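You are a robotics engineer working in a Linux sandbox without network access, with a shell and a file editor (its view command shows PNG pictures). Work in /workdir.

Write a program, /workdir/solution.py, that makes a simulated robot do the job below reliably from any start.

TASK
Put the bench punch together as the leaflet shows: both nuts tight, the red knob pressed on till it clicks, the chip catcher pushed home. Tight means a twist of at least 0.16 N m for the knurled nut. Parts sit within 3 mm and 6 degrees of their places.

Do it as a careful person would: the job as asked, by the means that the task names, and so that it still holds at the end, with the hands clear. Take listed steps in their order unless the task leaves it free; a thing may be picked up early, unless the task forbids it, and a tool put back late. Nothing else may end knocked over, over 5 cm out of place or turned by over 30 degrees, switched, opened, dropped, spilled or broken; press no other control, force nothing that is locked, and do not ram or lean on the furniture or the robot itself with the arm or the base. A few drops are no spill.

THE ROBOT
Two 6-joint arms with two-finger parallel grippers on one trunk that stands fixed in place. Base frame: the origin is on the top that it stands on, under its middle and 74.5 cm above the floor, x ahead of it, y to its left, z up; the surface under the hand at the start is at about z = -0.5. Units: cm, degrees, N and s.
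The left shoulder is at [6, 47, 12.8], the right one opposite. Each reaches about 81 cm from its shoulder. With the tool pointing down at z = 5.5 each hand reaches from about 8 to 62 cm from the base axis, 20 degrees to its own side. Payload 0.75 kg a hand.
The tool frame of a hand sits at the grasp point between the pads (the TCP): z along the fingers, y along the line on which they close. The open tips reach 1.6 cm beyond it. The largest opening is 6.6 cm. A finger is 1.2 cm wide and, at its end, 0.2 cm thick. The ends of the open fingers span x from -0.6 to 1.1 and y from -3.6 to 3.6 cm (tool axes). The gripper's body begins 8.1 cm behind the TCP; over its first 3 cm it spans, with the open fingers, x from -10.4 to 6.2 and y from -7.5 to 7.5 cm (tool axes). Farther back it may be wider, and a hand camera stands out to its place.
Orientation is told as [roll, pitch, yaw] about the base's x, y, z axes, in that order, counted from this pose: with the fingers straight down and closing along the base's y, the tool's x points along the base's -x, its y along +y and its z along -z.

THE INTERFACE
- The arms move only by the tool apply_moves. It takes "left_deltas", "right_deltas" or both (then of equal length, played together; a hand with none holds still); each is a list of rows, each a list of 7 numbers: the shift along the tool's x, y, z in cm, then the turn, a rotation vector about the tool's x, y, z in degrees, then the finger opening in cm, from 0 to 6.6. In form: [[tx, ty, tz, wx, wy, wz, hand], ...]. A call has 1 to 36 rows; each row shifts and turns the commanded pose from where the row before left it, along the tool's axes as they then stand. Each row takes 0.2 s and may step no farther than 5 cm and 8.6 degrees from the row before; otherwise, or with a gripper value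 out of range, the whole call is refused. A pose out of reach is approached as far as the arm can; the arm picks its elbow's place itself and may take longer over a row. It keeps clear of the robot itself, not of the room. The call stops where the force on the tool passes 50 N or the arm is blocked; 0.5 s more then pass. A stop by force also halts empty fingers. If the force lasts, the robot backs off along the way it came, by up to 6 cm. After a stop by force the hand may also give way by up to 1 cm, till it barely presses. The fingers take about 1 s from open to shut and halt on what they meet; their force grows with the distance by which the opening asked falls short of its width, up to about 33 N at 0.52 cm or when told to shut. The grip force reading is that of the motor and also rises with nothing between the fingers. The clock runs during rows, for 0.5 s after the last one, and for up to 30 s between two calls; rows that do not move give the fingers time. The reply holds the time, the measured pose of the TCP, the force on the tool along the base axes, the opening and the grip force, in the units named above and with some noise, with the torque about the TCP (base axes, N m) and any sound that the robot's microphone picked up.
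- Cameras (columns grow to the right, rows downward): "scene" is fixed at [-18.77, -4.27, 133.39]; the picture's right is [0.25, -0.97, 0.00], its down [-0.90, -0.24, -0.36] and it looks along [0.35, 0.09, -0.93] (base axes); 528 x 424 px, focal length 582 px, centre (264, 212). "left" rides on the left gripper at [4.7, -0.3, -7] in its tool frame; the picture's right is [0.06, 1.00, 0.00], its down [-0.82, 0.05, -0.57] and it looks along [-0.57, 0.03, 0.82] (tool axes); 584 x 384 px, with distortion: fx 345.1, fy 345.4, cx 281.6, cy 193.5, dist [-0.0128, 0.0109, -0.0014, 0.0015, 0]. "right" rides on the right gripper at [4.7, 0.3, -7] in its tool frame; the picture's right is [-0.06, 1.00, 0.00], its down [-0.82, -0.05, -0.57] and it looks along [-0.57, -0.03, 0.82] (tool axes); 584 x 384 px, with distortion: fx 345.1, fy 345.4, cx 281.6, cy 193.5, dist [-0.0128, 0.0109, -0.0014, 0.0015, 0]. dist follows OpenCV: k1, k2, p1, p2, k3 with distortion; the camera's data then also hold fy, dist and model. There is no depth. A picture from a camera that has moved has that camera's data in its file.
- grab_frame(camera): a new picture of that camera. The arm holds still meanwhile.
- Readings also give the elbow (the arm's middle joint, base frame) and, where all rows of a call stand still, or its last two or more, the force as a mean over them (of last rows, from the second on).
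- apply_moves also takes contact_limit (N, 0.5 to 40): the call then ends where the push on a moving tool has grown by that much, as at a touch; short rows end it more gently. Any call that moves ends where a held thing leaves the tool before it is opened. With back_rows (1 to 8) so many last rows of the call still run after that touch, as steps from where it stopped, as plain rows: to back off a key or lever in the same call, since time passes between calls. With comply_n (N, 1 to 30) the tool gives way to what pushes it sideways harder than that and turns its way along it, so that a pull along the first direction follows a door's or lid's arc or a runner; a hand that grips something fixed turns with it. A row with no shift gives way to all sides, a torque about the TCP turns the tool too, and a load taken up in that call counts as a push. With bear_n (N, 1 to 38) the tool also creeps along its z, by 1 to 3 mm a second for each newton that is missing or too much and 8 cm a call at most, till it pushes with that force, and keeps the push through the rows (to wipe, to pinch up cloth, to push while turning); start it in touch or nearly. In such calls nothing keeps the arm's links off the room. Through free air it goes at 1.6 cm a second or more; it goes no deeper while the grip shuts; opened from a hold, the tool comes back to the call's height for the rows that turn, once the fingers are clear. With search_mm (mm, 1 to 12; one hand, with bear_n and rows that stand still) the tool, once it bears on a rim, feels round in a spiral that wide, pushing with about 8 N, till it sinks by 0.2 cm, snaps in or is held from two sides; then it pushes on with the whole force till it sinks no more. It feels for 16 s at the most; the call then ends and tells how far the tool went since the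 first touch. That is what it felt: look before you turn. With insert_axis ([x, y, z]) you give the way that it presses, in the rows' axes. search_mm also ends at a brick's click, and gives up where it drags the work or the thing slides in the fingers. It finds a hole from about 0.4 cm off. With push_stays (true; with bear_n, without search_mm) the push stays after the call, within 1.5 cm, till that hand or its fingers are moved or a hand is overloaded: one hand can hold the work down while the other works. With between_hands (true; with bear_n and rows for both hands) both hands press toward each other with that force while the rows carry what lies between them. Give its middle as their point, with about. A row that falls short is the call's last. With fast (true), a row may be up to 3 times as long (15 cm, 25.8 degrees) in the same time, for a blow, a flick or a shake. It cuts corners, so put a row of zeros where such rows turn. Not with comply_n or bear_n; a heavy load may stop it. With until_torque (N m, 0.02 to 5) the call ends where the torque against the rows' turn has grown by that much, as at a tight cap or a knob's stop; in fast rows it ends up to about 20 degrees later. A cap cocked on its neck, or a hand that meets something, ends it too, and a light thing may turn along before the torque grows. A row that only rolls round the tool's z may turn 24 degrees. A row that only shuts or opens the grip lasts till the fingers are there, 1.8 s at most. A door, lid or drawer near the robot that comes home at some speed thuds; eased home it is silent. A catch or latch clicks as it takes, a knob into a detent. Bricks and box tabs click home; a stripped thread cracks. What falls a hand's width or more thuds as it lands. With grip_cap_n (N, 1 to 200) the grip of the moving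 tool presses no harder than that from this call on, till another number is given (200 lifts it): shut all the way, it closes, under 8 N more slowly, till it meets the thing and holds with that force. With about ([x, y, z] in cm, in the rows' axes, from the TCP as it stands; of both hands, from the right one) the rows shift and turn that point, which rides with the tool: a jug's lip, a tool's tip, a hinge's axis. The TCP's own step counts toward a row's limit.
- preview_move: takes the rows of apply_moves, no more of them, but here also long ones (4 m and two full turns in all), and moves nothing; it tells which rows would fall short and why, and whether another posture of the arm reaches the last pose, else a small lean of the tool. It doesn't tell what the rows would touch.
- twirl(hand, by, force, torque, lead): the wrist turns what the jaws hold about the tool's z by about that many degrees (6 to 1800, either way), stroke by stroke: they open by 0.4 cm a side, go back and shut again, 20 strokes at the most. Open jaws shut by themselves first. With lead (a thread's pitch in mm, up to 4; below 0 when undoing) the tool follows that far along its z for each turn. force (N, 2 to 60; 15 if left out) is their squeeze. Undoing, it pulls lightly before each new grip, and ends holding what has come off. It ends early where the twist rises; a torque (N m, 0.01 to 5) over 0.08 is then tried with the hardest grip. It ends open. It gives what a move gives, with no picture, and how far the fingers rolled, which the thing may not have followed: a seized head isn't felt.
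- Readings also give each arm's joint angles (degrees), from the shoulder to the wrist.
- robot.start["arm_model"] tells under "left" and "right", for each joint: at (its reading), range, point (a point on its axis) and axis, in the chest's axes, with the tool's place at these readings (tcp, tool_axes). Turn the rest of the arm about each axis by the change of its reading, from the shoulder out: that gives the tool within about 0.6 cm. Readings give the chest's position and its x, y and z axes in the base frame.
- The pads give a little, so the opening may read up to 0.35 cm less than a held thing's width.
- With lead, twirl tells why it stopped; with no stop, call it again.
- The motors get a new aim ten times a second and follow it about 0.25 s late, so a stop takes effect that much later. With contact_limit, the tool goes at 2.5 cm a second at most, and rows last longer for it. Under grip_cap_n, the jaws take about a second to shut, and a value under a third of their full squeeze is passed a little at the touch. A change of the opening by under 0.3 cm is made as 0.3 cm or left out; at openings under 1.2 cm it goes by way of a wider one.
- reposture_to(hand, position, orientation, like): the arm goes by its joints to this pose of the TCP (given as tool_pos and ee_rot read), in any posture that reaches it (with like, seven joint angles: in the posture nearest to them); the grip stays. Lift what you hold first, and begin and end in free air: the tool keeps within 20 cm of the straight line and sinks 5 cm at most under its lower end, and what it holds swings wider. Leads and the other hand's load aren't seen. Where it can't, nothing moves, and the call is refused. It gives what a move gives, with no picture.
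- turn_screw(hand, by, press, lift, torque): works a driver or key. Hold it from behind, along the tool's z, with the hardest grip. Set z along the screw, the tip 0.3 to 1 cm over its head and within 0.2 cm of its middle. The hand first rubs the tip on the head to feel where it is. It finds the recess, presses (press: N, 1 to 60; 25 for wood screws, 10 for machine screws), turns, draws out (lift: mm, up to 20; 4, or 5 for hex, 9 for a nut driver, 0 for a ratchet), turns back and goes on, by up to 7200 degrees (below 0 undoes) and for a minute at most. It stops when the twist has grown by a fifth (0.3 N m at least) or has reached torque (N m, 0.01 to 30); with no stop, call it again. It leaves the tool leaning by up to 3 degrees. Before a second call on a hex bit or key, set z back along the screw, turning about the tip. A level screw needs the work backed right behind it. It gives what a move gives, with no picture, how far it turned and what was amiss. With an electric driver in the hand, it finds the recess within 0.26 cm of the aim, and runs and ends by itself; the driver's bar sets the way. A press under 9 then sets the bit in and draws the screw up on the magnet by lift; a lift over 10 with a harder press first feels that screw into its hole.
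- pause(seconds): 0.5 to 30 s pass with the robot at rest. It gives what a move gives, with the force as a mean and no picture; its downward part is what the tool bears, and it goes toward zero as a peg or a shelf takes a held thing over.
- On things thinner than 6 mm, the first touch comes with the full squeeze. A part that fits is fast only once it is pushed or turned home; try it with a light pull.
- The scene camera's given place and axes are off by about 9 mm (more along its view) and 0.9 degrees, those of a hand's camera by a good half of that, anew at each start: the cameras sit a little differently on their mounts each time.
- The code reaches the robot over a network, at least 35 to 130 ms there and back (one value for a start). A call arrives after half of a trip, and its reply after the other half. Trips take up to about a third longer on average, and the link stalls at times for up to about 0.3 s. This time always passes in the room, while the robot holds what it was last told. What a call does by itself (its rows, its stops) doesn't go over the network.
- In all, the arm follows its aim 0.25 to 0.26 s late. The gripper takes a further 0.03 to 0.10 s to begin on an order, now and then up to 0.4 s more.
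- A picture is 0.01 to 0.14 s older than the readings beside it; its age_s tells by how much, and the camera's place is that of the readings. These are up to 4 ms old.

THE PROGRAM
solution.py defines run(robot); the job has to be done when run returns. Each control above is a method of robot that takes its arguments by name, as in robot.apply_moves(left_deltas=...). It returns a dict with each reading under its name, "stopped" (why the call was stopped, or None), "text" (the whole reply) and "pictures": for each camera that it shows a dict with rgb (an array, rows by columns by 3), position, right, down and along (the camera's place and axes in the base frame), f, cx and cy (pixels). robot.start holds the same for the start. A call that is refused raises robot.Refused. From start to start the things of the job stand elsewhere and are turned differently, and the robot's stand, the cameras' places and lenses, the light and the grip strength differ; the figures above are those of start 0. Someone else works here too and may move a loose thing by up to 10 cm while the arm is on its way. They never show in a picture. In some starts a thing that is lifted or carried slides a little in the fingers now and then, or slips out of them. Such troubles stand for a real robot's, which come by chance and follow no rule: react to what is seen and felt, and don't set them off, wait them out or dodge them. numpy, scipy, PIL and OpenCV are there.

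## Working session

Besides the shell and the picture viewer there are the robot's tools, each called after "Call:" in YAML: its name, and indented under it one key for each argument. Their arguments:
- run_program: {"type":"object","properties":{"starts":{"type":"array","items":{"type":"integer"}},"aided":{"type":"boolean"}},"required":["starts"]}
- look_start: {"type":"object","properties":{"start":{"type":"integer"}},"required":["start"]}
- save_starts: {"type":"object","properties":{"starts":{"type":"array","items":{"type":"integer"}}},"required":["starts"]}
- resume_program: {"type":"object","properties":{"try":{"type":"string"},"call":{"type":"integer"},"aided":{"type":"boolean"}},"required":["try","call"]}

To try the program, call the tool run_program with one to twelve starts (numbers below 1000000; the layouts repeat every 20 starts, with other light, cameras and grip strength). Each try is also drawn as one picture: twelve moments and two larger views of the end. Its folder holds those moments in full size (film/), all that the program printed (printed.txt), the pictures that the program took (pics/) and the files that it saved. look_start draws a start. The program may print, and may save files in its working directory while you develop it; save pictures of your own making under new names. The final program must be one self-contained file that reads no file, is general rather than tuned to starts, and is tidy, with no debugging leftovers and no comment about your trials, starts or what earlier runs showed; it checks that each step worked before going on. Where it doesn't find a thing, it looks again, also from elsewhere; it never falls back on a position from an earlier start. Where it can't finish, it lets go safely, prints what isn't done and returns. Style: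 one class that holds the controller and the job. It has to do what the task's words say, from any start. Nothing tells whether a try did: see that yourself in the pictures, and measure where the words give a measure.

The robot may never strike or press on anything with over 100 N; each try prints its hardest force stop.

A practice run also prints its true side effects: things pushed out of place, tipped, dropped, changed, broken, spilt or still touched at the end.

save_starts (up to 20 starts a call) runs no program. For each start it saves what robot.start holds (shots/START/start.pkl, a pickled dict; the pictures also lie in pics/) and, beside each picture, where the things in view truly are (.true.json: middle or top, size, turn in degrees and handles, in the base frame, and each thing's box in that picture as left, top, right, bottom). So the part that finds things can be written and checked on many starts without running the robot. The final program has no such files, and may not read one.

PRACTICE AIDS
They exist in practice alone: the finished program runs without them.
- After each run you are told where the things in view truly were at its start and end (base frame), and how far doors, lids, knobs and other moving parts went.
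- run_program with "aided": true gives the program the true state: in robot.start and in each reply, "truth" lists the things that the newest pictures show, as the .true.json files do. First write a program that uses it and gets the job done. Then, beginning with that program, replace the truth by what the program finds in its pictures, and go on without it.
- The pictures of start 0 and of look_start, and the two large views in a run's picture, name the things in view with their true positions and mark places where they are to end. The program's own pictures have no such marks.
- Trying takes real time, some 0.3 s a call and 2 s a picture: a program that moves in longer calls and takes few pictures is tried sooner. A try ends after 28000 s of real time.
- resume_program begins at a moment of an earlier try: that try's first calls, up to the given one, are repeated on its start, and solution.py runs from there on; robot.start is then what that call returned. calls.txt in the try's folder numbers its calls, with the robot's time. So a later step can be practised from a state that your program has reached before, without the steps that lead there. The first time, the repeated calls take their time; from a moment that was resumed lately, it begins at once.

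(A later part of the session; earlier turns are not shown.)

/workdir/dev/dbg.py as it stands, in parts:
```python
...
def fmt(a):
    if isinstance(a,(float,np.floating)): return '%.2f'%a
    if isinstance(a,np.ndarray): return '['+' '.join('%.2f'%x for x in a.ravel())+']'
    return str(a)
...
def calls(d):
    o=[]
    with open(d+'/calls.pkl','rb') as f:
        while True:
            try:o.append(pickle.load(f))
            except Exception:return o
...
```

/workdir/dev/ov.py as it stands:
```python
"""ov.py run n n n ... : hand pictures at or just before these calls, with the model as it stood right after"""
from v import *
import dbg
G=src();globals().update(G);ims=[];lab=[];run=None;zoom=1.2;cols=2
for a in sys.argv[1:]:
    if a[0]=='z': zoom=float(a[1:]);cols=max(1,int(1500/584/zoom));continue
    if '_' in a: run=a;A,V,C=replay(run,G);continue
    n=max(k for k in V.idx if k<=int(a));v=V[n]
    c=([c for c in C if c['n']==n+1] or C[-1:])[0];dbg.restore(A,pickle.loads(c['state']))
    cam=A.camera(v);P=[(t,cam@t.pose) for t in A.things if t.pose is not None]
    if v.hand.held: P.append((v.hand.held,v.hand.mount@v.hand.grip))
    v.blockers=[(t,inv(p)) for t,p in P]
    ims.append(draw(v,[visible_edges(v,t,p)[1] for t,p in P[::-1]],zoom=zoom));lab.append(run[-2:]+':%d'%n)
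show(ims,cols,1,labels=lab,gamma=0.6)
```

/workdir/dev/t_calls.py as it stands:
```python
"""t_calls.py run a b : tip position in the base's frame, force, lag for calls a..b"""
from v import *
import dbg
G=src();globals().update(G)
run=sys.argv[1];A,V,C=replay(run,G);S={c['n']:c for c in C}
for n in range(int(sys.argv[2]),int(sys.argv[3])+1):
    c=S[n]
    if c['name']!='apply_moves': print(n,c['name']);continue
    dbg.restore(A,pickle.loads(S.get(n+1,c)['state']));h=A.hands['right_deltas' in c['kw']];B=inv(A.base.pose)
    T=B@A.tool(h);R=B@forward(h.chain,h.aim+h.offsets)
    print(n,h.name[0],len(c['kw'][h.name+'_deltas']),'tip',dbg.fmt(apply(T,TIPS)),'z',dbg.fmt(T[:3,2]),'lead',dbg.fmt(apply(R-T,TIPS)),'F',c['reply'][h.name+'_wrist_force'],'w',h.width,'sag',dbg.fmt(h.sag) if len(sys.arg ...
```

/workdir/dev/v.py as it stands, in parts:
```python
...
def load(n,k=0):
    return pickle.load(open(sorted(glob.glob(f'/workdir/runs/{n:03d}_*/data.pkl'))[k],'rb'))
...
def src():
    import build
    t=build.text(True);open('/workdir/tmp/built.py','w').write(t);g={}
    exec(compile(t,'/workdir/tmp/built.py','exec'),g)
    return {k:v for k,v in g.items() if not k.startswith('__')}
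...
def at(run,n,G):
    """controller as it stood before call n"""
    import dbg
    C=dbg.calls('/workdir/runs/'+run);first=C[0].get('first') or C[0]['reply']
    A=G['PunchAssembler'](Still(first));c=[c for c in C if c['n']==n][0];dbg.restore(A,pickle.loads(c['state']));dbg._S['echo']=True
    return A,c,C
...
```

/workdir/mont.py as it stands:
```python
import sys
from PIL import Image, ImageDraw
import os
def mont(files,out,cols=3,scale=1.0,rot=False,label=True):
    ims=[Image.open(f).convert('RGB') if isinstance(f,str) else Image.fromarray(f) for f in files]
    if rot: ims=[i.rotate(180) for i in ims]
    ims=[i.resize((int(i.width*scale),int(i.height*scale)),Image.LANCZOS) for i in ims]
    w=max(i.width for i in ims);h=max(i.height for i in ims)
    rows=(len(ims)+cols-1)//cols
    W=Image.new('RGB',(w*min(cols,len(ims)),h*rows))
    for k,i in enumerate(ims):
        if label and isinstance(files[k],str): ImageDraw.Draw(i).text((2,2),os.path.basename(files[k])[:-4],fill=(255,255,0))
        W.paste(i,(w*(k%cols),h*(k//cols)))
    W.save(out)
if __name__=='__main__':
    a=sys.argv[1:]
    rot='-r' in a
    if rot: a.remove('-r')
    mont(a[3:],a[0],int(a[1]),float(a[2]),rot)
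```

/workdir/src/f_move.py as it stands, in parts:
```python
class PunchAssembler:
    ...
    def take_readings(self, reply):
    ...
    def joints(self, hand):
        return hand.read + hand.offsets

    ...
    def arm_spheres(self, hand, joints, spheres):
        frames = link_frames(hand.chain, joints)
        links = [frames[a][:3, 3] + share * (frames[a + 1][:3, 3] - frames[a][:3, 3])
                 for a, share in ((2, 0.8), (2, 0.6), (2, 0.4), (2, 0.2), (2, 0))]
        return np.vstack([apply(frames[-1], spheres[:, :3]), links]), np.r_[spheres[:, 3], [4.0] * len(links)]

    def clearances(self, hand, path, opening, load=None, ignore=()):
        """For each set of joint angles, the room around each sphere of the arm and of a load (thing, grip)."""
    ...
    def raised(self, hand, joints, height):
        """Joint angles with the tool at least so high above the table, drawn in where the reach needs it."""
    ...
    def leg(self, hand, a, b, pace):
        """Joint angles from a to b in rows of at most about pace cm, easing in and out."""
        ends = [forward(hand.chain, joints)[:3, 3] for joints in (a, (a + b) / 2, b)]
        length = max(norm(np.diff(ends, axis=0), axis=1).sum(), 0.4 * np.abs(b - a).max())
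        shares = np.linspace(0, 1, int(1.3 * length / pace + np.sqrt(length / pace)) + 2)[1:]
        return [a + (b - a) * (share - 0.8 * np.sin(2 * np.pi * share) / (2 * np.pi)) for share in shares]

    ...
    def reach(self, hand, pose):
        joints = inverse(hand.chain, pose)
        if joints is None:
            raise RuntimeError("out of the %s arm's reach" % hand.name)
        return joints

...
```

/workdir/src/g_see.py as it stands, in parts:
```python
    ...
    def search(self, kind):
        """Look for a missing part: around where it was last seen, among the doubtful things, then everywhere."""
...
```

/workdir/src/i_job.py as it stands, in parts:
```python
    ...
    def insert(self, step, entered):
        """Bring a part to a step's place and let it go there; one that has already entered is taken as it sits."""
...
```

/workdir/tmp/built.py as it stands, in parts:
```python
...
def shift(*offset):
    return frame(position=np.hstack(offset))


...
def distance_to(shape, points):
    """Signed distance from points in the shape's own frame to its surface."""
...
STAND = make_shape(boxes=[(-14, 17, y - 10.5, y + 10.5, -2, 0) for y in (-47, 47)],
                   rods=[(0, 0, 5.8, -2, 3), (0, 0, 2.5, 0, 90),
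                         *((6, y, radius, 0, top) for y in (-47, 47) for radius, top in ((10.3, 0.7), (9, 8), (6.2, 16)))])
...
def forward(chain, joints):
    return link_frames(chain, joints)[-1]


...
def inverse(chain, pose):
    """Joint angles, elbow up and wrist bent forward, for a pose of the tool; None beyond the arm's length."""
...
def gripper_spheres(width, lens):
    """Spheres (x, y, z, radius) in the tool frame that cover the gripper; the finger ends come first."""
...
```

```bash
cd /workdir/dev && for a in "025_start29 83 88" "025_start2 98 104" "025_start0 84 115"; do python3 t_calls.py $a; echo; done; grep -v -E "sneak|back|spot|calibrated|flat|leaflet|stops so far|base 0" ../runs/025_start19/log.txt | cut -c1-150 | head -50
```

```text
83 l 6 tip [-0.00 -13.67 2.67] z [-0.01 -0.12 -0.99] lead [0.23 1.27 -0.26] F [-0.8, 1.2, 1.4] w 2.29 sag 
84 l 8 tip [0.16 -12.68 2.49] z [-0.01 -0.11 -0.99] lead [0.08 1.06 -0.07] F [-4.2, 7.1, -1.3] w 2.29 sag 
85 l 6 tip [0.15 -11.94 2.44] z [-0.01 -0.11 -0.99] lead [0.01 1.05 -1.08] F [-5.2, 8.4, 0.1] w 2.29 sag 
86 l 10 tip [-0.01 -11.25 1.80] z [-0.01 -0.11 -0.99] lead [0.21 1.21 -0.54] F [-5.0, 9.4, 4.2] w 2.29 sag 
87 l 8 tip [-0.02 -11.17 1.34] z [0.00 -0.13 -0.99] lead [0.22 1.13 -0.08] F [-8.1, 18.0, 4.6] w 2.29 sag 
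88 grab_frame

98 l 6 tip [-0.00 -13.20 2.58] z [0.01 -0.14 -0.99] lead [0.28 0.84 0.43] F [0.6, -3.0, 1.7] w 2.28 sag 
99 l 8 tip [0.04 -12.48 2.62] z [0.01 -0.14 -0.99] lead [0.23 0.60 0.39] F [-2.7, 5.3, 1.0] w 2.28 sag 
100 l 6 tip [0.08 -11.92 2.67] z [0.01 -0.14 -0.99] lead [-0.18 0.73 -1.10] F [-2.5, 7.4, -0.3] w 2.28 sag 
101 l 12 tip [0.07 -11.34 1.88] z [0.01 -0.14 -0.99] lead [-0.18 0.89 -0.42] F [-0.9, 0.1, 5.1] w 2.28 sag 
102 l 9 tip [0.03 -11.13 1.87] z [0.00 -0.15 -0.99] lead [-0.11 0.90 -0.39] F [-4.9, 5.1, 5.9] w 2.28 sag 
103 l 9 tip [0.03 -11.13 1.86] z [0.00 -0.15 -0.99] lead [-0.11 0.90 -0.38] F [-2.6, -0.3, 5.5] w 2.28 sag 
104 grab_frame

84 l 6 tip [0.14 -13.31 2.68] z [0.03 0.04 -1.00] lead [-0.05 1.24 0.14] F [-1.4, 0.3, 1.0] w 2.29 sag 
85 l 8 tip [-0.03 -12.48 2.63] z [0.02 0.04 -1.00] lead [0.15 1.03 0.19] F [-3.6, 6.7, -0.7] w 2.29 sag 
86 l 6 tip [-0.06 -11.87 2.67] z [0.02 0.04 -1.00] lead [0.15 1.18 -0.90] F [-4.6, 5.7, -0.6] w 2.29 sag 
87 l 11 tip [-0.23 -11.12 1.95] z [0.01 0.05 -1.00] lead [0.39 1.24 -0.28] F [-7.0, 9.9, 7.4] w 2.29 sag 
88 l 9 tip [-0.27 -11.00 1.64] z [0.02 0.03 -1.00] lead [0.40 1.34 0.03] F [-7.0, 14.0, 5.5] w 2.29 sag 
89 l 8 tip [-0.29 -10.95 1.58] z [0.02 0.03 -1.00] lead [0.42 1.28 0.09] F [-6.3, 15.0, 4.7] w 2.29 sag 
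90 grab_frame
91 l 11 tip [-0.05 -12.97 1.59] z [0.02 0.04 -1.00] lead [-0.32 0.22 3.25] F [4.7, -11.2, -6.8] w 2.29 sag 
92 l 8 tip [0.12 -13.24 3.06] z [0.03 0.02 -1.00] lead [-0.50 0.49 1.78] F [0.8, -4.2, -13.6] w 2.29 sag 
93 grab_frame
94 l 4 tip [0.14 -13.43 3.93] z [0.01 0.03 -1.00] lead [-0.48 -0.03 0.11] F [0.4, -3.2, -11.5] w 2.29 sag 
95 l 6 tip [0.05 -13.52 3.57] z [0.01 0.03 -1.00] lead [-0.45 0.22 0.18] F [-3.5, 2.5, -3.5] w 2.29 sag 
96 l 6 tip [-0.02 -13.58 3.15] z [0.02 0.03 -1.00] lead [-0.44 0.45 0.51] F [-3.1, 2.6, -2.8] w 2.29 sag 
97 l 6 tip [-0.15 -13.47 3.13] z [0.01 0.04 -1.00] lead [-0.27 1.87 0.64] F [-1.9, 0.7, -2.3] w 2.29 sag 
98 l 8 tip [-0.24 -12.91 2.94] z [0.01 0.04 -1.00] lead [-0.15 1.77 0.83] F [-6.4, 10.8, -4.4] w 2.29 sag 
99 l 8 tip [-0.41 -12.36 2.91] z [0.00 0.04 -1.00] lead [0.07 1.41 0.87] F [-7.5, 11.3, -4.6] w 2.29 sag 
100 l 6 tip [-0.41 -12.33 2.92] z [0.00 0.04 -1.00] lead [0.00 1.88 -0.19] F [-5.5, 11.4, -1.9] w 2.29 sag 
101 l 11 tip [-0.74 -11.71 2.61] z [-0.01 0.05 -1.00] lead [0.39 1.47 0.12] F [-6.5, 13.6, 6.0] w 2.29 sag 
102 l 10 tip [-0.82 -11.54 2.61] z [-0.01 0.05 -1.00] lead [0.47 1.31 0.12] F [-5.7, 13.8, 4.8] w 2.29 sag 
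103 l 9 tip [-0.84 -11.50 2.61] z [-0.01 0.05 -1.00] lead [0.50 1.82 0.03] F [-5.7, 13.3, 4.3] w 2.29 sag 
104 l 11 tip [-0.94 -10.93 2.55] z [-0.01 0.05 -1.00] lead [0.61 1.82 0.10] F [-5.8, 13.3, 3.8] w 2.29 sag 
105 l 12 tip [-1.05 -10.40 2.55] z [-0.01 0.05 -1.00] lead [0.73 1.68 0.10] F [-5.4, 13.0, 2.5] w 2.29 sag 
106 l 12 tip [-1.08 -10.06 2.54] z [-0.01 0.05 -1.00] lead [1.10 0.94 -0.26] F [-4.1, 13.2, 2.8] w 2.29 sag 
107 l 11 tip [-1.10 -10.04 2.54] z [-0.01 0.05 -1.00] lead [0.51 1.58 0.57] F [0.0, 6.5, 4.5] w 2.29 sag 
108 l 13 tip [-1.10 -9.40 1.93] z [-0.01 0.15 -0.99] lead [0.72 1.81 0.44] F [6.7, -2.2, -3.1] w 2.29 sag 
109 l 11 tip [-1.10 -9.14 1.93] z [-0.01 0.15 -0.99] lead [0.74 1.81 0.45] F [-4.1, 12.2, 2.6] w 2.29 sag 
110 l 11 tip [-1.14 -8.91 1.91] z [-0.01 0.15 -0.99] lead [0.78 1.81 0.47] F [-5.0, 11.6, 1.2] w 2.29 sag 
111 l 12 tip [-1.16 -8.56 1.92] z [-0.01 0.15 -0.99] lead [0.81 1.82 0.46] F [-2.3, 8.7, -0.2] w 2.29 sag 
112 l 12 tip [-1.14 -8.34 1.94] z [-0.01 0.15 -0.99] lead [0.79 1.77 0.45] F [-3.8, 11.2, 2.3] w 2.29 sag 
113 l 11 tip [-1.22 -8.10 1.95] z [-0.01 0.15 -0.99] lead [1.21 1.14 0.05] F [-3.2, 10.7, 0.9] w 2.29 sag 
114 l 11 tip [-1.19 -8.03 1.95] z [-0.01 0.15 -0.99] lead [1.18 1.08 0.05] F [0.1, 7.1, 3.4] w 2.29 sag 
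115 grab_frame

  62   110   36 bench [0.37 -0.03 0.20 -0.82 -1.21 4.96] [0.69 0.54 -0.40 -1.98 -0.84 -0.08] -0.77 [32.04 3.49] 153.61
  67   152   67 inspect catcher 2 catcher 0.59 42.06 tilt 1.18 [28.29 41.42 0.02] [2.13 0.82 0.07]
  67   152   68 plan catcher 0.49 l1:1.5 l0:0.2 [34.23 7.90]
  70   163   68   before grip 0.55 66.82 [0.02 -0.04 -0.02 -0.01 0.07 0.30]
  75   171   68   gripped catcher 2.31 2.36
  77   174   68   in hand catcher 0.51 51.26 True [-0.05 0.04 -0.09 -0.24 -1.83 0.26]
  79   179   68   in hand catcher 0.71 71.93 True [-0.01 0.03 0.02 -0.28 0.10 -0.44]
  84   188   69   creep 0.63 [0.17 -0.09 0.22] [-4.50 6.40 0.00]
  85   190   69   creep 0.25 [0.16 -0.08 0.07] [-6.20 8.60 0.50]
  86   193   69   creep 0.16 [0.17 -0.08 0.18] [-0.30 1.00 5.30]
  87   195   69   creep 1.34 [0.21 -0.10 0.24] [-3.80 10.10 3.90]
  88   197   69   creep 1.18 [0.36 -0.18 0.17] [-6.30 10.50 3.30]
  89   199   69   creep 1.17 [0.35 -0.17 0.18] [-0.50 5.10 3.80]
  90   199   69   in hand catcher 0.62 62.18 True [0.01 -0.00 -0.01 -0.53 1.77 0.64]
  90   199   69   slid [-0.38 -6.33 0.17 -4.81 -0.54 -0.14] TRUE [-0.20 -7.47 1.70]t2 y153 base [-0.24 -0.19 0.07]
  93   204   69   in hand catcher 0.50 120.63 False [-0.57 -0.02 0.97 -0.01 -20.64 -0.77]
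  99   215   69   creep 1.80 [0.34 -0.17 -0.27] [-2.00 6.30 4.50]
 100   215   69   in hand catcher 0.59 140.45 False [0.51 -0.02 -0.21 0.30 3.07 0.56]
 100   215   69   slid [-0.41 -8.64 1.26 -3.42 0.31 0.07] TRUE [-0.07 -7.51 2.60]t13 y153 base [0.96 2.11 0.07]
 103   219   69   in hand catcher 0.85 203.04 True [-0.05 -0.01 0.07 0.00 -0.46 -0.26]
 108   228   69   creep 1.90 [0.09 -0.04 -0.13] [-0.60 5.30 5.50]
 109   228   70   in hand catcher 0.75 179.71 True [-0.02 0.02 -0.05 0.27 -0.11 0.05]
 109   228   70   slid [-0.12 -9.33 0.94 -6.50 -0.13 0.72] TRUE [0.07 -7.56 2.60]t13 y154 base [1.06 2.51 0.07]
 112   231   70   in hand catcher 0.84 201.35 True [0.04 -0.02 -0.01 1.04 0.04 -0.82]
 117   241   70   creep 1.62 [0.16 -0.08 -0.04] [-3.20 9.50 2.20]
 118   241   70   in hand catcher 0.50 119.22 True [-0.02 0.02 -0.05 0.72 0.39 0.39]
 118   241   70   slid [-0.24 -9.03 1.06 -5.97 0.53 0.73] TRUE [0.02 -7.47 2.50]t13 y153 base [0.96 2.41 0.07]
 120   244   70 TROUBLE 11 the catcher would not go in
 121   247   71 TROUBLE 11 no clear way for the left arm
  File "solution.py", line 1744, in assemble
    self.free_hands(STEPS[self.open_steps()[0]])
    ~~~~~~~~~~~~~~~^^^^^^^^^^^^^^^^^^^^^^^^^^^^^
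  File "solution.py", line 1705, in free_hands
    self.put_down(hand, self.best_turned(hand, self.free_places(part), LIFT))
    ~~~~~~~~~~~~~^^^^^^^^^^^^^^^^^^^^^^^^^^^^^^^^^^^^^^^^^^^^^^^^^^^^^^^^^^^^
  File "solution.py", line 1375, in put_down
    self.carry(hand, shift(0, 0, 2.5) @ pose)
    ~~~~~~~~~~^^^^^^^^^^^^^^^^^^^^^^^^^^^^^^^
  File "solution.py", line 1372, in carry
    self.travel(hand, self.reach(hand, pose @ inv(hand.grip)))
    ~~~~~~~~~~~^^^^^^^^^^^^^^^^^^^^^^^^^^^^^^^^^^^^^^^^^^^^^^^
  File "solution.py", line 700, in travel
    raise RuntimeError("no clear way for the %s arm" % hand.name)
RuntimeError: no clear way for the left arm

 121   247   72 draw -1.36 2.29 [0.23 1.79 0.00 0.00 0.00 -12.00] left
  File "solution.py", line 1767, in run
    for n in (8,9): A.draw_near(STEPS[n])
                    ~~~~~~~~~~~^^^^^^^^^^
  File "solution.py", line 1539, in draw_near
```

```bash
cd /workdir/dev && python3 t_calls.py 025_start19 88 94; python3 ov.py z1.25 025_start19 90 93 025_start0 131 133 024_start35 694 696
```

```text
88 l 8 tip [-0.42 -10.85 1.42] z [-0.01 -0.09 -1.00] lead [0.63 1.14 -0.66] F [-6.3, 10.5, 3.3] w 2.31 sag 
89 l 8 tip [-0.41 -10.85 1.43] z [-0.01 -0.09 -1.00] lead [0.62 1.14 -0.67] F [-0.5, 5.1, 3.8] w 2.31 sag 
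90 grab_frame
91 l 11 tip [-0.31 -12.52 1.56] z [-0.01 -0.08 -1.00] lead [-0.56 0.07 3.08] F [3.0, -8.5, -2.4] w 2.31 sag 
92 l 8 tip [-0.09 -12.51 2.96] z [-0.00 -0.08 -1.00] lead [-0.78 0.06 1.68] F [-0.5, -3.5, -11.2] w 2.31 sag 
93 grab_frame
94 l 4 tip [0.19 -12.80 4.54] z [-0.01 0.24 -0.97] lead [-0.50 -0.58 -0.20] F [7.4, -8.2, -6.4] w 2.31 sag 
```

View /workdir/tmp/a.png

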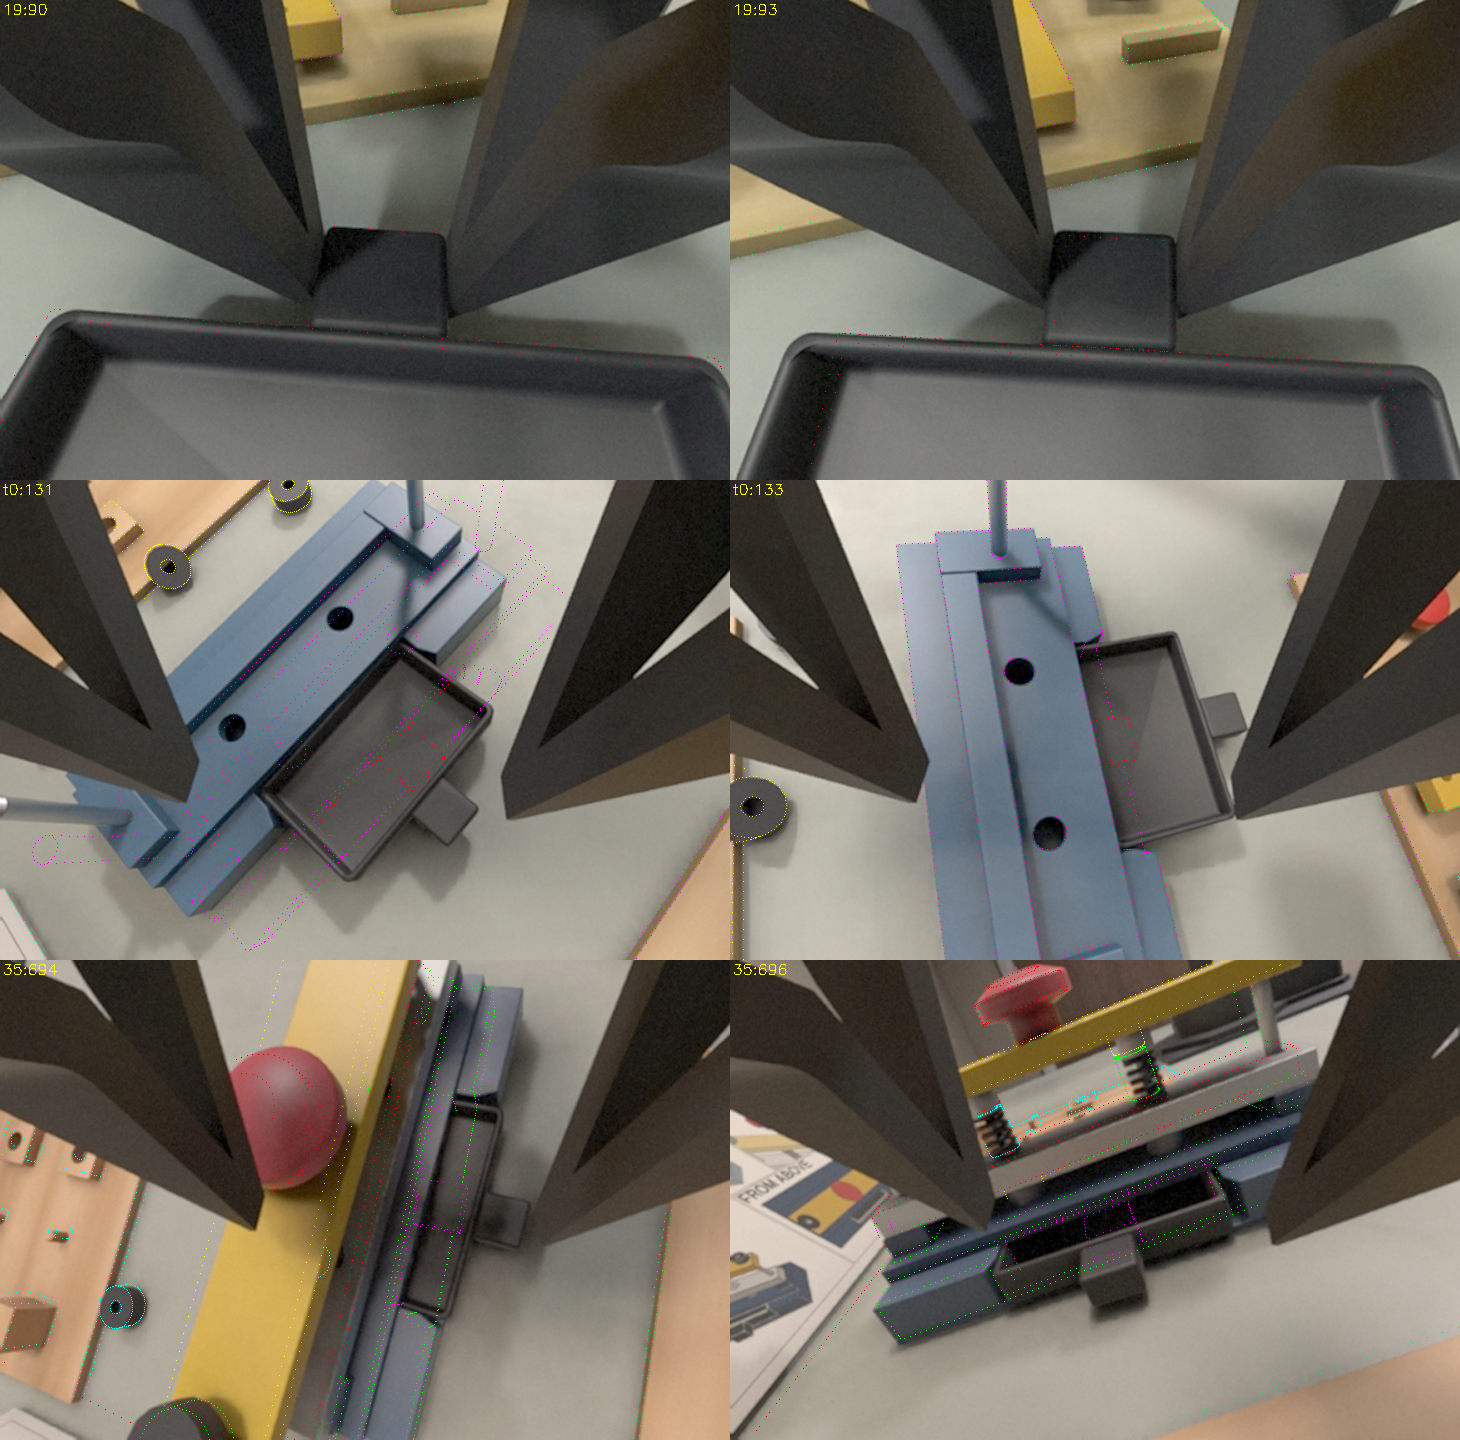

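```bash
cd /workdir/dev && python3 - <<'E'
from v import *
import dbg
for r in sorted(glob.glob('/workdir/runs/*/calls.pkl')):
    if '012' in r or '010' in r or '009' in r:
        C=dbg.calls(r[:-10]);P=[c for c in C if c['name']=='preview_move']
        print(r,len(P))
        for c in P[:1]+[c for c in P if len(c['reply']['text'])<300][:2]: print({k:str(v)[:700] for k,v in c['reply'].items()})
E
grep -v -E "sneak|back|spot|calibrated|flat|stops so far" ../runs/025_start13/log.txt | cut -c1-150 | head -24;  python3 t_calls.py 025_start13 95 100;python3 t_calls.py 025_start13 120 127; python3 ov.py z1.25 025_start13 96 98 120 122
```

```text
/workdir/runs/009_start0/calls.pkl 0
/workdir/runs/009_start13/calls.pkl 0
/workdir/runs/009_start15/calls.pkl 0
/workdir/runs/009_start19/calls.pkl 0
/workdir/runs/009_start27/calls.pkl 0
/workdir/runs/009_start7/calls.pkl 0
/workdir/runs/010_start27/calls.pkl 0
  13    30    5 leaflet 1.00 79.80 [51.91 -3.25 0.14]
  44    86   10 leaflet 0.97 80.08 [50.56 -4.45 0.02]
  62   110   37 bench [-1.68 0.91 -0.45 6.57 -0.27 -0.79] [-0.62 -0.09 0.03 3.59 -1.67 2.09] -0.32 [27.94 -4.89] 92.48
  67   152   54 inspect catcher 2 catcher 0.65 61.56 tilt 0.93 [19.43 29.45 0.62] [0.09 -0.03 0.13]
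  67   152   55 plan catcher 3.61 l0:1.5 l0:1.5 r0:1.7 r0:0.1 [13.00 -6.75]
  69   159   55   before grip 0.49 103.98 [-0.03 0.01 0.02 0.01 0.25 -0.38]
  74   167   55   gripped catcher 2.30 2.36
  76   170   55   in hand catcher 0.63 50.79 True [-0.01 0.07 0.00 -0.29 -0.12 -0.12]
  78   177   55   in hand catcher 0.75 60.96 True [-0.00 0.00 0.01 -0.01 -0.01 0.05]
  87   196   56 inspect catcher 2 catcher 0.66 56.98 tilt 0.96 [13.05 -10.05 -0.26] [0.01 0.02 -0.05]
  87   196   57 plan catcher 0.44 r0:1.6 r0:0.1 [32.87 -4.67]
  89   200   57   before grip 0.61 78.39 [0.04 0.05 -0.01 0.02 0.06 -0.03]
  94   208   57   gripped catcher 2.30 2.36
  96   211   57   in hand catcher 0.66 73.84 True [0.01 -0.04 0.04 0.41 0.31 0.36]
  98   218   58   in hand catcher 0.54 117.07 False [-0.49 0.05 0.88 0.50 -22.63 -0.20]
  98   218   58   base 0.00 0 True [-0.00 -0.00 0.00 0.00 0.00 -0.00]
  98   218   58 TROUBLE 11 out of the right arm's reach
 101   230   58   in hand catcher 0.63 157.79 True [-0.09 0.00 0.02 0.87 1.99 0.32]
 107   240   59   base 0.89 774.09 True [-0.00 -0.01 0.02 -0.12 -0.01 0.06]
 111   248   60 inspect catcher 2 catcher 0.72 77.01 tilt 0.86 [13.02 -10.36 -0.19] [0.02 -0.36 0.08]
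 111   248   61 plan catcher 1.25 r9:1.6 r9:0.9 [33.07 -4.66]
 113   255   61   before grip 0.47 59.64 [-0.01 0.06 -0.01 0.02 0.05 -0.52]
 118   263   61   gripped catcher 2.30 2.36
 120   266   61   in hand catcher 0.68 78.50 False [0.06 -0.08 0.02 0.17 -0.56 0.79]
95 r 12 tip [-0.97 15.01 4.89] z [0.02 0.00 -1.00] lead [0.51 0.34 1.00] F [-0.6, 1.6, -3.8] w 2.3 sag 
96 grab_frame
97 r 30 tip [0.06 -13.72 3.48] z [0.01 -0.10 -1.00] lead [-0.26 0.17 -0.31] F [0.5, 1.8, 1.7] w 2.3 sag 
98 grab_frame
99 r 12 tip [-0.04 -13.61 7.29] z [-0.00 -0.09 -1.00] lead [-1.30 28.97 -3.28] F [-0.4, 0.4, -4.3] w 2.3 sag 
100 r 35 tip [-1.19 14.93 4.26] z [-0.38 0.02 -0.93] lead [-0.16 0.43 -0.25] F [0.4, 1.1, 2.1] w 2.3 sag 
120 grab_frame
121 r 30 tip [0.40 -13.24 3.77] z [0.01 0.09 -1.00] lead [-0.12 -0.08 1.01] F [9.1, 10.5, -0.4] w 2.27 sag 
122 grab_frame
123 r 4 tip [-0.04 -13.33 3.20] z [0.02 0.28 -0.96] lead [0.17 0.66 1.09] F [-9.0, -8.6, 0.0] w 2.27 sag 
124 r 6 tip [-0.07 -12.85 2.92] z [0.03 0.28 -0.96] lead [0.12 0.12 1.34] F [12.9, 13.4, -1.7] w 2.27 sag 
125 r 6 tip [-0.17 -13.03 3.13] z [0.02 0.27 -0.96] lead [0.38 0.28 1.11] F [8.2, 7.8, -1.4] w 2.27 sag 
126 r 6 tip [-0.00 -13.00 3.57] z [0.02 0.27 -0.96] lead [0.32 0.26 0.67] F [-6.7, -6.1, -2.2] w 2.27 sag 
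127 r 2 tip [0.15 -13.14 4.29] z [0.02 0.26 -0.96] lead [-47.37 12.78 19.90] F [-8.5, -8.4, -1.2] w 2.27 sag 
```

View /workdir/tmp/a.png

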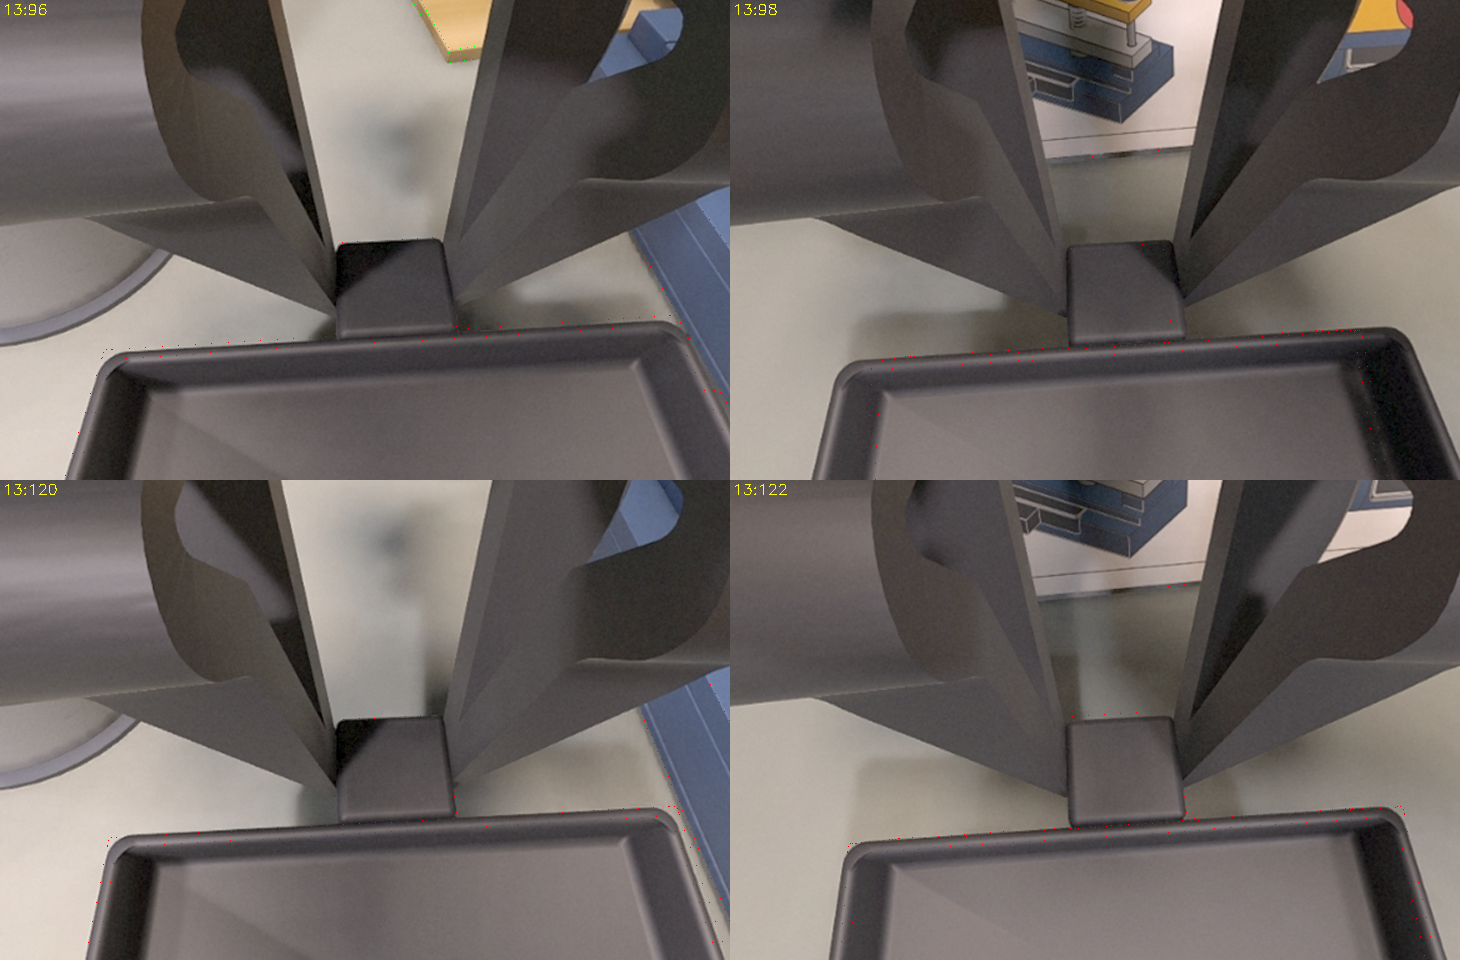

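```bash
cd /workdir && cat runs/012_start0/printed.txt | cut -c1-600 | head -8; grep -n "preview" -r dev/*.py | head; ls runs/012_start0
```

```text
[[-175. -104.    2. -175. -105. -175.]
 [ 175.   70.  178.  175.  126.  175.]]
dev/x_prev.py:23:        t=robot.preview_move(**{h.name+'_deltas':rows})['text'];out.append((h.name,pole,L[1:],t));n+=1
calls.txt
data.pkl
film
film.png
pics
printed.txt
solution.py
```

```bash
cd /workdir/dev && cat > t_route.py <<'E'
from v import *
import dbg
G=src();globals().update(G)
A,c,C=at('025_start29',141,G);A.take_readings([x for x in C if x['n']<141 and 'left_tool_pos' in x['reply']][-1]['reply'])
h=A.hands[0];goal=h.tried[-1];goal=A.reach(h,forward(h.chain,goal)@shift(0,0,-3))
print(A.joints(h),goal,h.width,h.opening)
for w in (h.width,h.opening):
  r=A.clearances(h,[A.joints(h),goal],w);print(r.min(1),r.argmin(1))
start=A.joints(h)
for height, folded in itertools.product((0, 7, 11, 15, 19, 23, 28), (0, 1)):
    corners = [start, A.raised(h, start, height), A.raised(h, goal, height), goal]
    if folded:
        middle = (corners[1] + corners[2]) / 2
        corners.insert(2, A.raised(h, middle + [0, -18, 26, 0, -8, 0], height))
    path = [start] + [joints for a, b in zip(corners, corners[1:]) for joints in A.leg(h, a, b, 2.0)]
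    r=A.clearances(h, path, h.width);k=r.min(1).argmin();print(height,folded,r.min(),k,len(path),A.arm_spheres(h,path[k],gripper_spheres(h.width,inv(h.mount)[:3,3]))[0][r[k].argmin()])
E
python3 t_route.py
```

```text
[-75.024  22.503  83.707   2.148  85.    129.131] [-85.154  15.461 106.925  -0.504  57.312   5.164] 6.59 3.46
[5.087 2.012] [47  4]
[5.265 2.012] [47  4]
0 0 -0.23546687225199658 22 41 [ 4.439  0.475 18.577]
0 1 1.2216319303814043 33 43 [ 5.585  1.969 17.509]
7 0 -0.23387351968483827 22 43 [ 4.433  0.546 19.758]
7 1 1.2296492764555946 33 45 [ 5.586  1.988 19.007]
11 0 -0.22674528838389207 22 46 [ 4.428  0.636 22.257]
11 1 1.234178033378762 33 48 [ 5.595  1.979 22.439]
15 0 -0.22318559851371145 25 52 [ 4.431  0.641 26.145]
15 1 1.195657892451286 35 54 [ 5.089  2.976 26.388]
19 0 -0.22020886128920392 28 58 [ 4.434  0.639 30.162]
19 1 1.127686481564571 38 60 [ 5.113  2.797 30.376]
23 0 -0.21711661016626316 32 65 [ 4.438  0.63  34.182]
23 1 1.0505454264445824 42 67 [ 5.141  2.576 34.358]
28 0 -0.21200189296601035 35 72 [ 4.449  0.593 39.227]
28 1 0.943368928969563 45 74 [ 5.187  2.223 39.327]
```

```bash
cd /workdir/dev && cat x_prev.py | head -30; python3 - <<'E'
from v import *
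D=load(12)
import re,collections
cnt=collections.Counter(re.sub(r'[\d\.\-, ]+','#',d[3])[:200] for d in D)
for k,n in cnt.most_common(6): print(n,k)
print(D[0][3][:600])
E
```

```text
import pickle,re
def run(robot):
    A=PunchAssembler(robot);rng=np.random.default_rng(0);out=[];print(A.hands[1].chain.limits.T)
    for h,N in ((A.hands[1],330),(A.hands[0],70)):
      A.park(A.other(h));s=SIDES[h.name]
      A.travel(h,A.solve(h,shift(27,25*s,20)@turn(EZ,-45*s)@FINGERS_DOWN))
      P0=forward(h.chain,h.aim);n=0
      while n<N:
        pole=rng.random()<.3
        c=np.zeros(3) if pole else h.chain.shoulder*[1,1,0]
        az=rng.uniform(0,90)*s if pole else rng.uniform(-10,100)*-s
        d=turn(EZ,az)[:3,0];p=c+d*rng.uniform(24,30)+EZ*rng.choice([1.5,1.5,5,10,18])
        P=shift(p)@A.stance(h,p,rng.uniform(-45,35),rng.uniform(-25,25),rng.uniform(-170,170))
        if A.solve(h,P) is None: continue
        q0,q1=h.aim,inverse(h.chain,P)
        L=[forward(h.chain,q) for q in np.linspace(q0,q1,5)]
        for i in range(1,32):
            Q=shift(-d*.75*i)@P
            if A.solve(h,Q) is None or (Q[:3,3]-c)@d<4: break
            L.append(Q)
        if len(L)<10: continue
        rows=[[*to_twist(inv(a)@b).tolist(),3.0] for a,b in zip(L,L[1:])]
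        t=robot.preview_move(**{h.name+'_deltas':rows})['text'];out.append((h.name,pole,L[1:],t));n+=1
    pickle.dump(out,open('data.pkl','wb'))
254 right#hand#would#fall#short:#row#(row#:#the#arm#would#meet#the#robot's#body;#short#by#cm#and#degrees;#no#clear#posture#reaches#the#last#pose#from#here)
52 left#hand#would#fall#short:#row#(row#:#the#arm#would#meet#the#robot's#body;#short#by#cm#and#degrees;#no#clear#posture#reaches#the#last#pose#from#here)
48 every#row#is#in#reach
32 right#hand#would#fall#short:#row#(row#:#the#arm#would#meet#the#robot's#body;#short#by#cm#and#degrees;#no#clear#posture#reaches#the#last#pose#from#here;#it#does#with#the#tool#turned#by#[#]#degrees#abou
7 left#hand#would#fall#short:#row#(row#:#the#arm#would#meet#the#robot's#body;#short#by#cm#and#degrees;#no#clear#posture#reaches#the#last#pose#from#here;#it#does#with#the#tool#turned#by#[#]#degrees#about
3 right#hand#would#fall#short:#row#(row#:#the#arm#would#meet#the#robot's#body;#short#by#cm#and#degrees;#another#posture#of#the#arm#reaches#the#last#pose)
right hand would fall short: row 12, 13, 14, 15, 16, 17, 18, 19, 20, 21, 22, 23, 24, 25, 26, 27, 28, 29, 30 (row 12: the arm would meet the robot's body; short by 0.6 cm and 0.0 degrees; no clear posture reaches the last pose from here)
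```

```bash
cd /workdir/dev && cat > t_stand.py <<'E'
from v import *
import dbg,re
G=src();globals().update(G)
for n in (73,86):
    A,c,C=at('025_start27',n,G);h=A.hands[0]
    S=gripper_spheres(h.width,inv(h.mount)[:3,3])
    for q in (h.read,h.read+h.offsets):
        P,R=A.arm_spheres(h,q,S);d=distance_to(STAND,P)-R;k=d.argmin();print(q,d[k],k,S[min(k,len(S)-1)],P[k])
D=load(12);res=[]
for name,pole,L,t in D:
    h=A.hands[name=='right'];m=re.search(r'row (\d+)',t);k=int(m[1])-1 if m else None
    if k is None or k<4: continue
    q=inverse(h.chain,L[k]);S=gripper_spheres(3.0,inv(h.mount)[:3,3]);P,R=A.arm_spheres(h,q,S);d=distance_to(STAND,P)-R;j=d.argmin()
    res.append((d[j],pole,j,P[j]-(0 if pole else h.chain.shoulder*[1,1,0]),q))
res.sort(key=lambda r:-r[0])
for r in res[:25]: print(*[dbg.fmt(x) for x in r])
print(np.percentile([r[0] for r in res if not r[1]],[5,25,50,75,90,95]),np.percentile([r[0] for r in res if r[1]],[5,25,50,75,90,95]))
E
python3 t_stand.py
```

```text
[-34.475 -31.145 156.771   2.819  54.79   -1.201] 0.6952382484282855 72 [ 5.699 -0.372 -8.088  1.3  ] [12.834 42.477 12.236]
[-32.845 -31.072 157.096  -0.465  55.091  -0.458] 0.483044444014636 72 [ 5.699 -0.372 -8.088  1.3  ] [12.404 42.233 12.162]
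[-34.276 -31.857 156.834   3.185  54.65   -1.519] 0.7022160191712012 72 [ 5.699 -0.372 -8.088  1.3  ] [12.883 42.54  12.303]
[-32.645 -31.784 157.159  -0.098  54.951  -0.776] 0.48454243496222626 72 [ 5.699 -0.372 -8.088  1.3  ] [12.452 42.296 12.224]
3.39 False 1 [12.20 -2.78 4.75] [-13.11 -1.30 137.31 0.98 79.04 -102.10]
3.20 False 62 [10.47 -2.46 15.06] [-18.70 -18.50 147.99 13.07 63.89 -115.04]
3.14 False 5 [-1.55 12.17 4.58] [89.00 -3.78 139.36 7.22 77.06 -94.79]
3.12 False 1 [11.55 -4.03 5.08] [-27.23 6.87 133.63 6.19 85.79 -113.07]
3.10 False 47 [12.38 2.92 9.96] [3.03 -17.13 147.40 14.19 65.07 -85.75]
3.09 False 43 [12.31 4.18 9.26] [11.00 -26.58 152.79 14.01 54.76 -141.58]
3.06 False 0 [1.95 -13.59 0.72] [-104.81 -6.76 148.48 17.33 58.62 79.09]
3.04 False 54 [-2.41 10.32 14.53] [89.99 -25.41 151.23 5.58 55.55 109.66]
3.03 False 33 [12.15 -3.80 7.87] [-14.05 -10.45 142.95 -3.13 72.24 -82.61]
3.02 False 16 [14.06 -1.84 1.19] [-12.82 -13.47 151.15 6.70 50.77 47.35]
3.00 False 43 [12.80 -0.55 9.50] [-16.48 -14.92 147.73 20.09 67.21 -151.93]
2.86 False 36 [-2.91 12.35 8.82] [87.51 -20.99 149.31 9.27 63.74 123.49]
2.83 False 4 [5.33 10.71 4.92] [45.63 0.13 138.42 11.41 80.24 46.52]
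2.77 False 71 [5.83 8.53 14.67] [55.82 -22.38 149.79 -9.94 60.17 -61.93]
2.77 False 37 [12.53 0.83 8.93] [-6.97 -16.97 146.88 7.98 66.81 -107.13]
2.76 False 4 [11.78 -1.50 4.67] [-0.25 -2.47 138.96 -6.36 78.50 94.86]
2.75 False 7 [13.81 -1.48 0.86] [3.13 -11.84 150.17 -5.16 53.82 -114.57]
2.73 False 7 [13.83 -0.37 0.69] [-5.94 -12.29 150.57 6.67 53.27 -128.51]
2.72 False 5 [10.70 5.08 5.26] [22.67 5.94 134.11 2.36 85.27 -74.82]
2.66 False 1 [13.64 -3.52 0.84] [11.70 -7.51 149.21 -17.64 58.19 -108.28]
2.63 False 47 [12.00 2.05 9.97] [6.94 -23.13 149.94 -2.88 61.16 -39.33]
2.62 False 46 [11.77 -4.67 8.62] [-23.47 -33.91 157.52 15.13 50.35 2.88]
2.48 False 46 [12.56 0.69 6.34] [16.67 -16.11 154.16 -15.28 48.90 72.70]
2.47 False 54 [-1.35 11.35 10.95] [102.28 -13.09 151.66 -16.71 48.87 121.10]
2.46 False 37 [7.97 9.25 9.04] [65.39 -17.13 147.66 -9.50 68.07 -120.33]
[-1.627  0.091  0.848  1.534  2.441  2.777] [-3.756 -2.176 -1.042  0.44   0.736  1.044]
```

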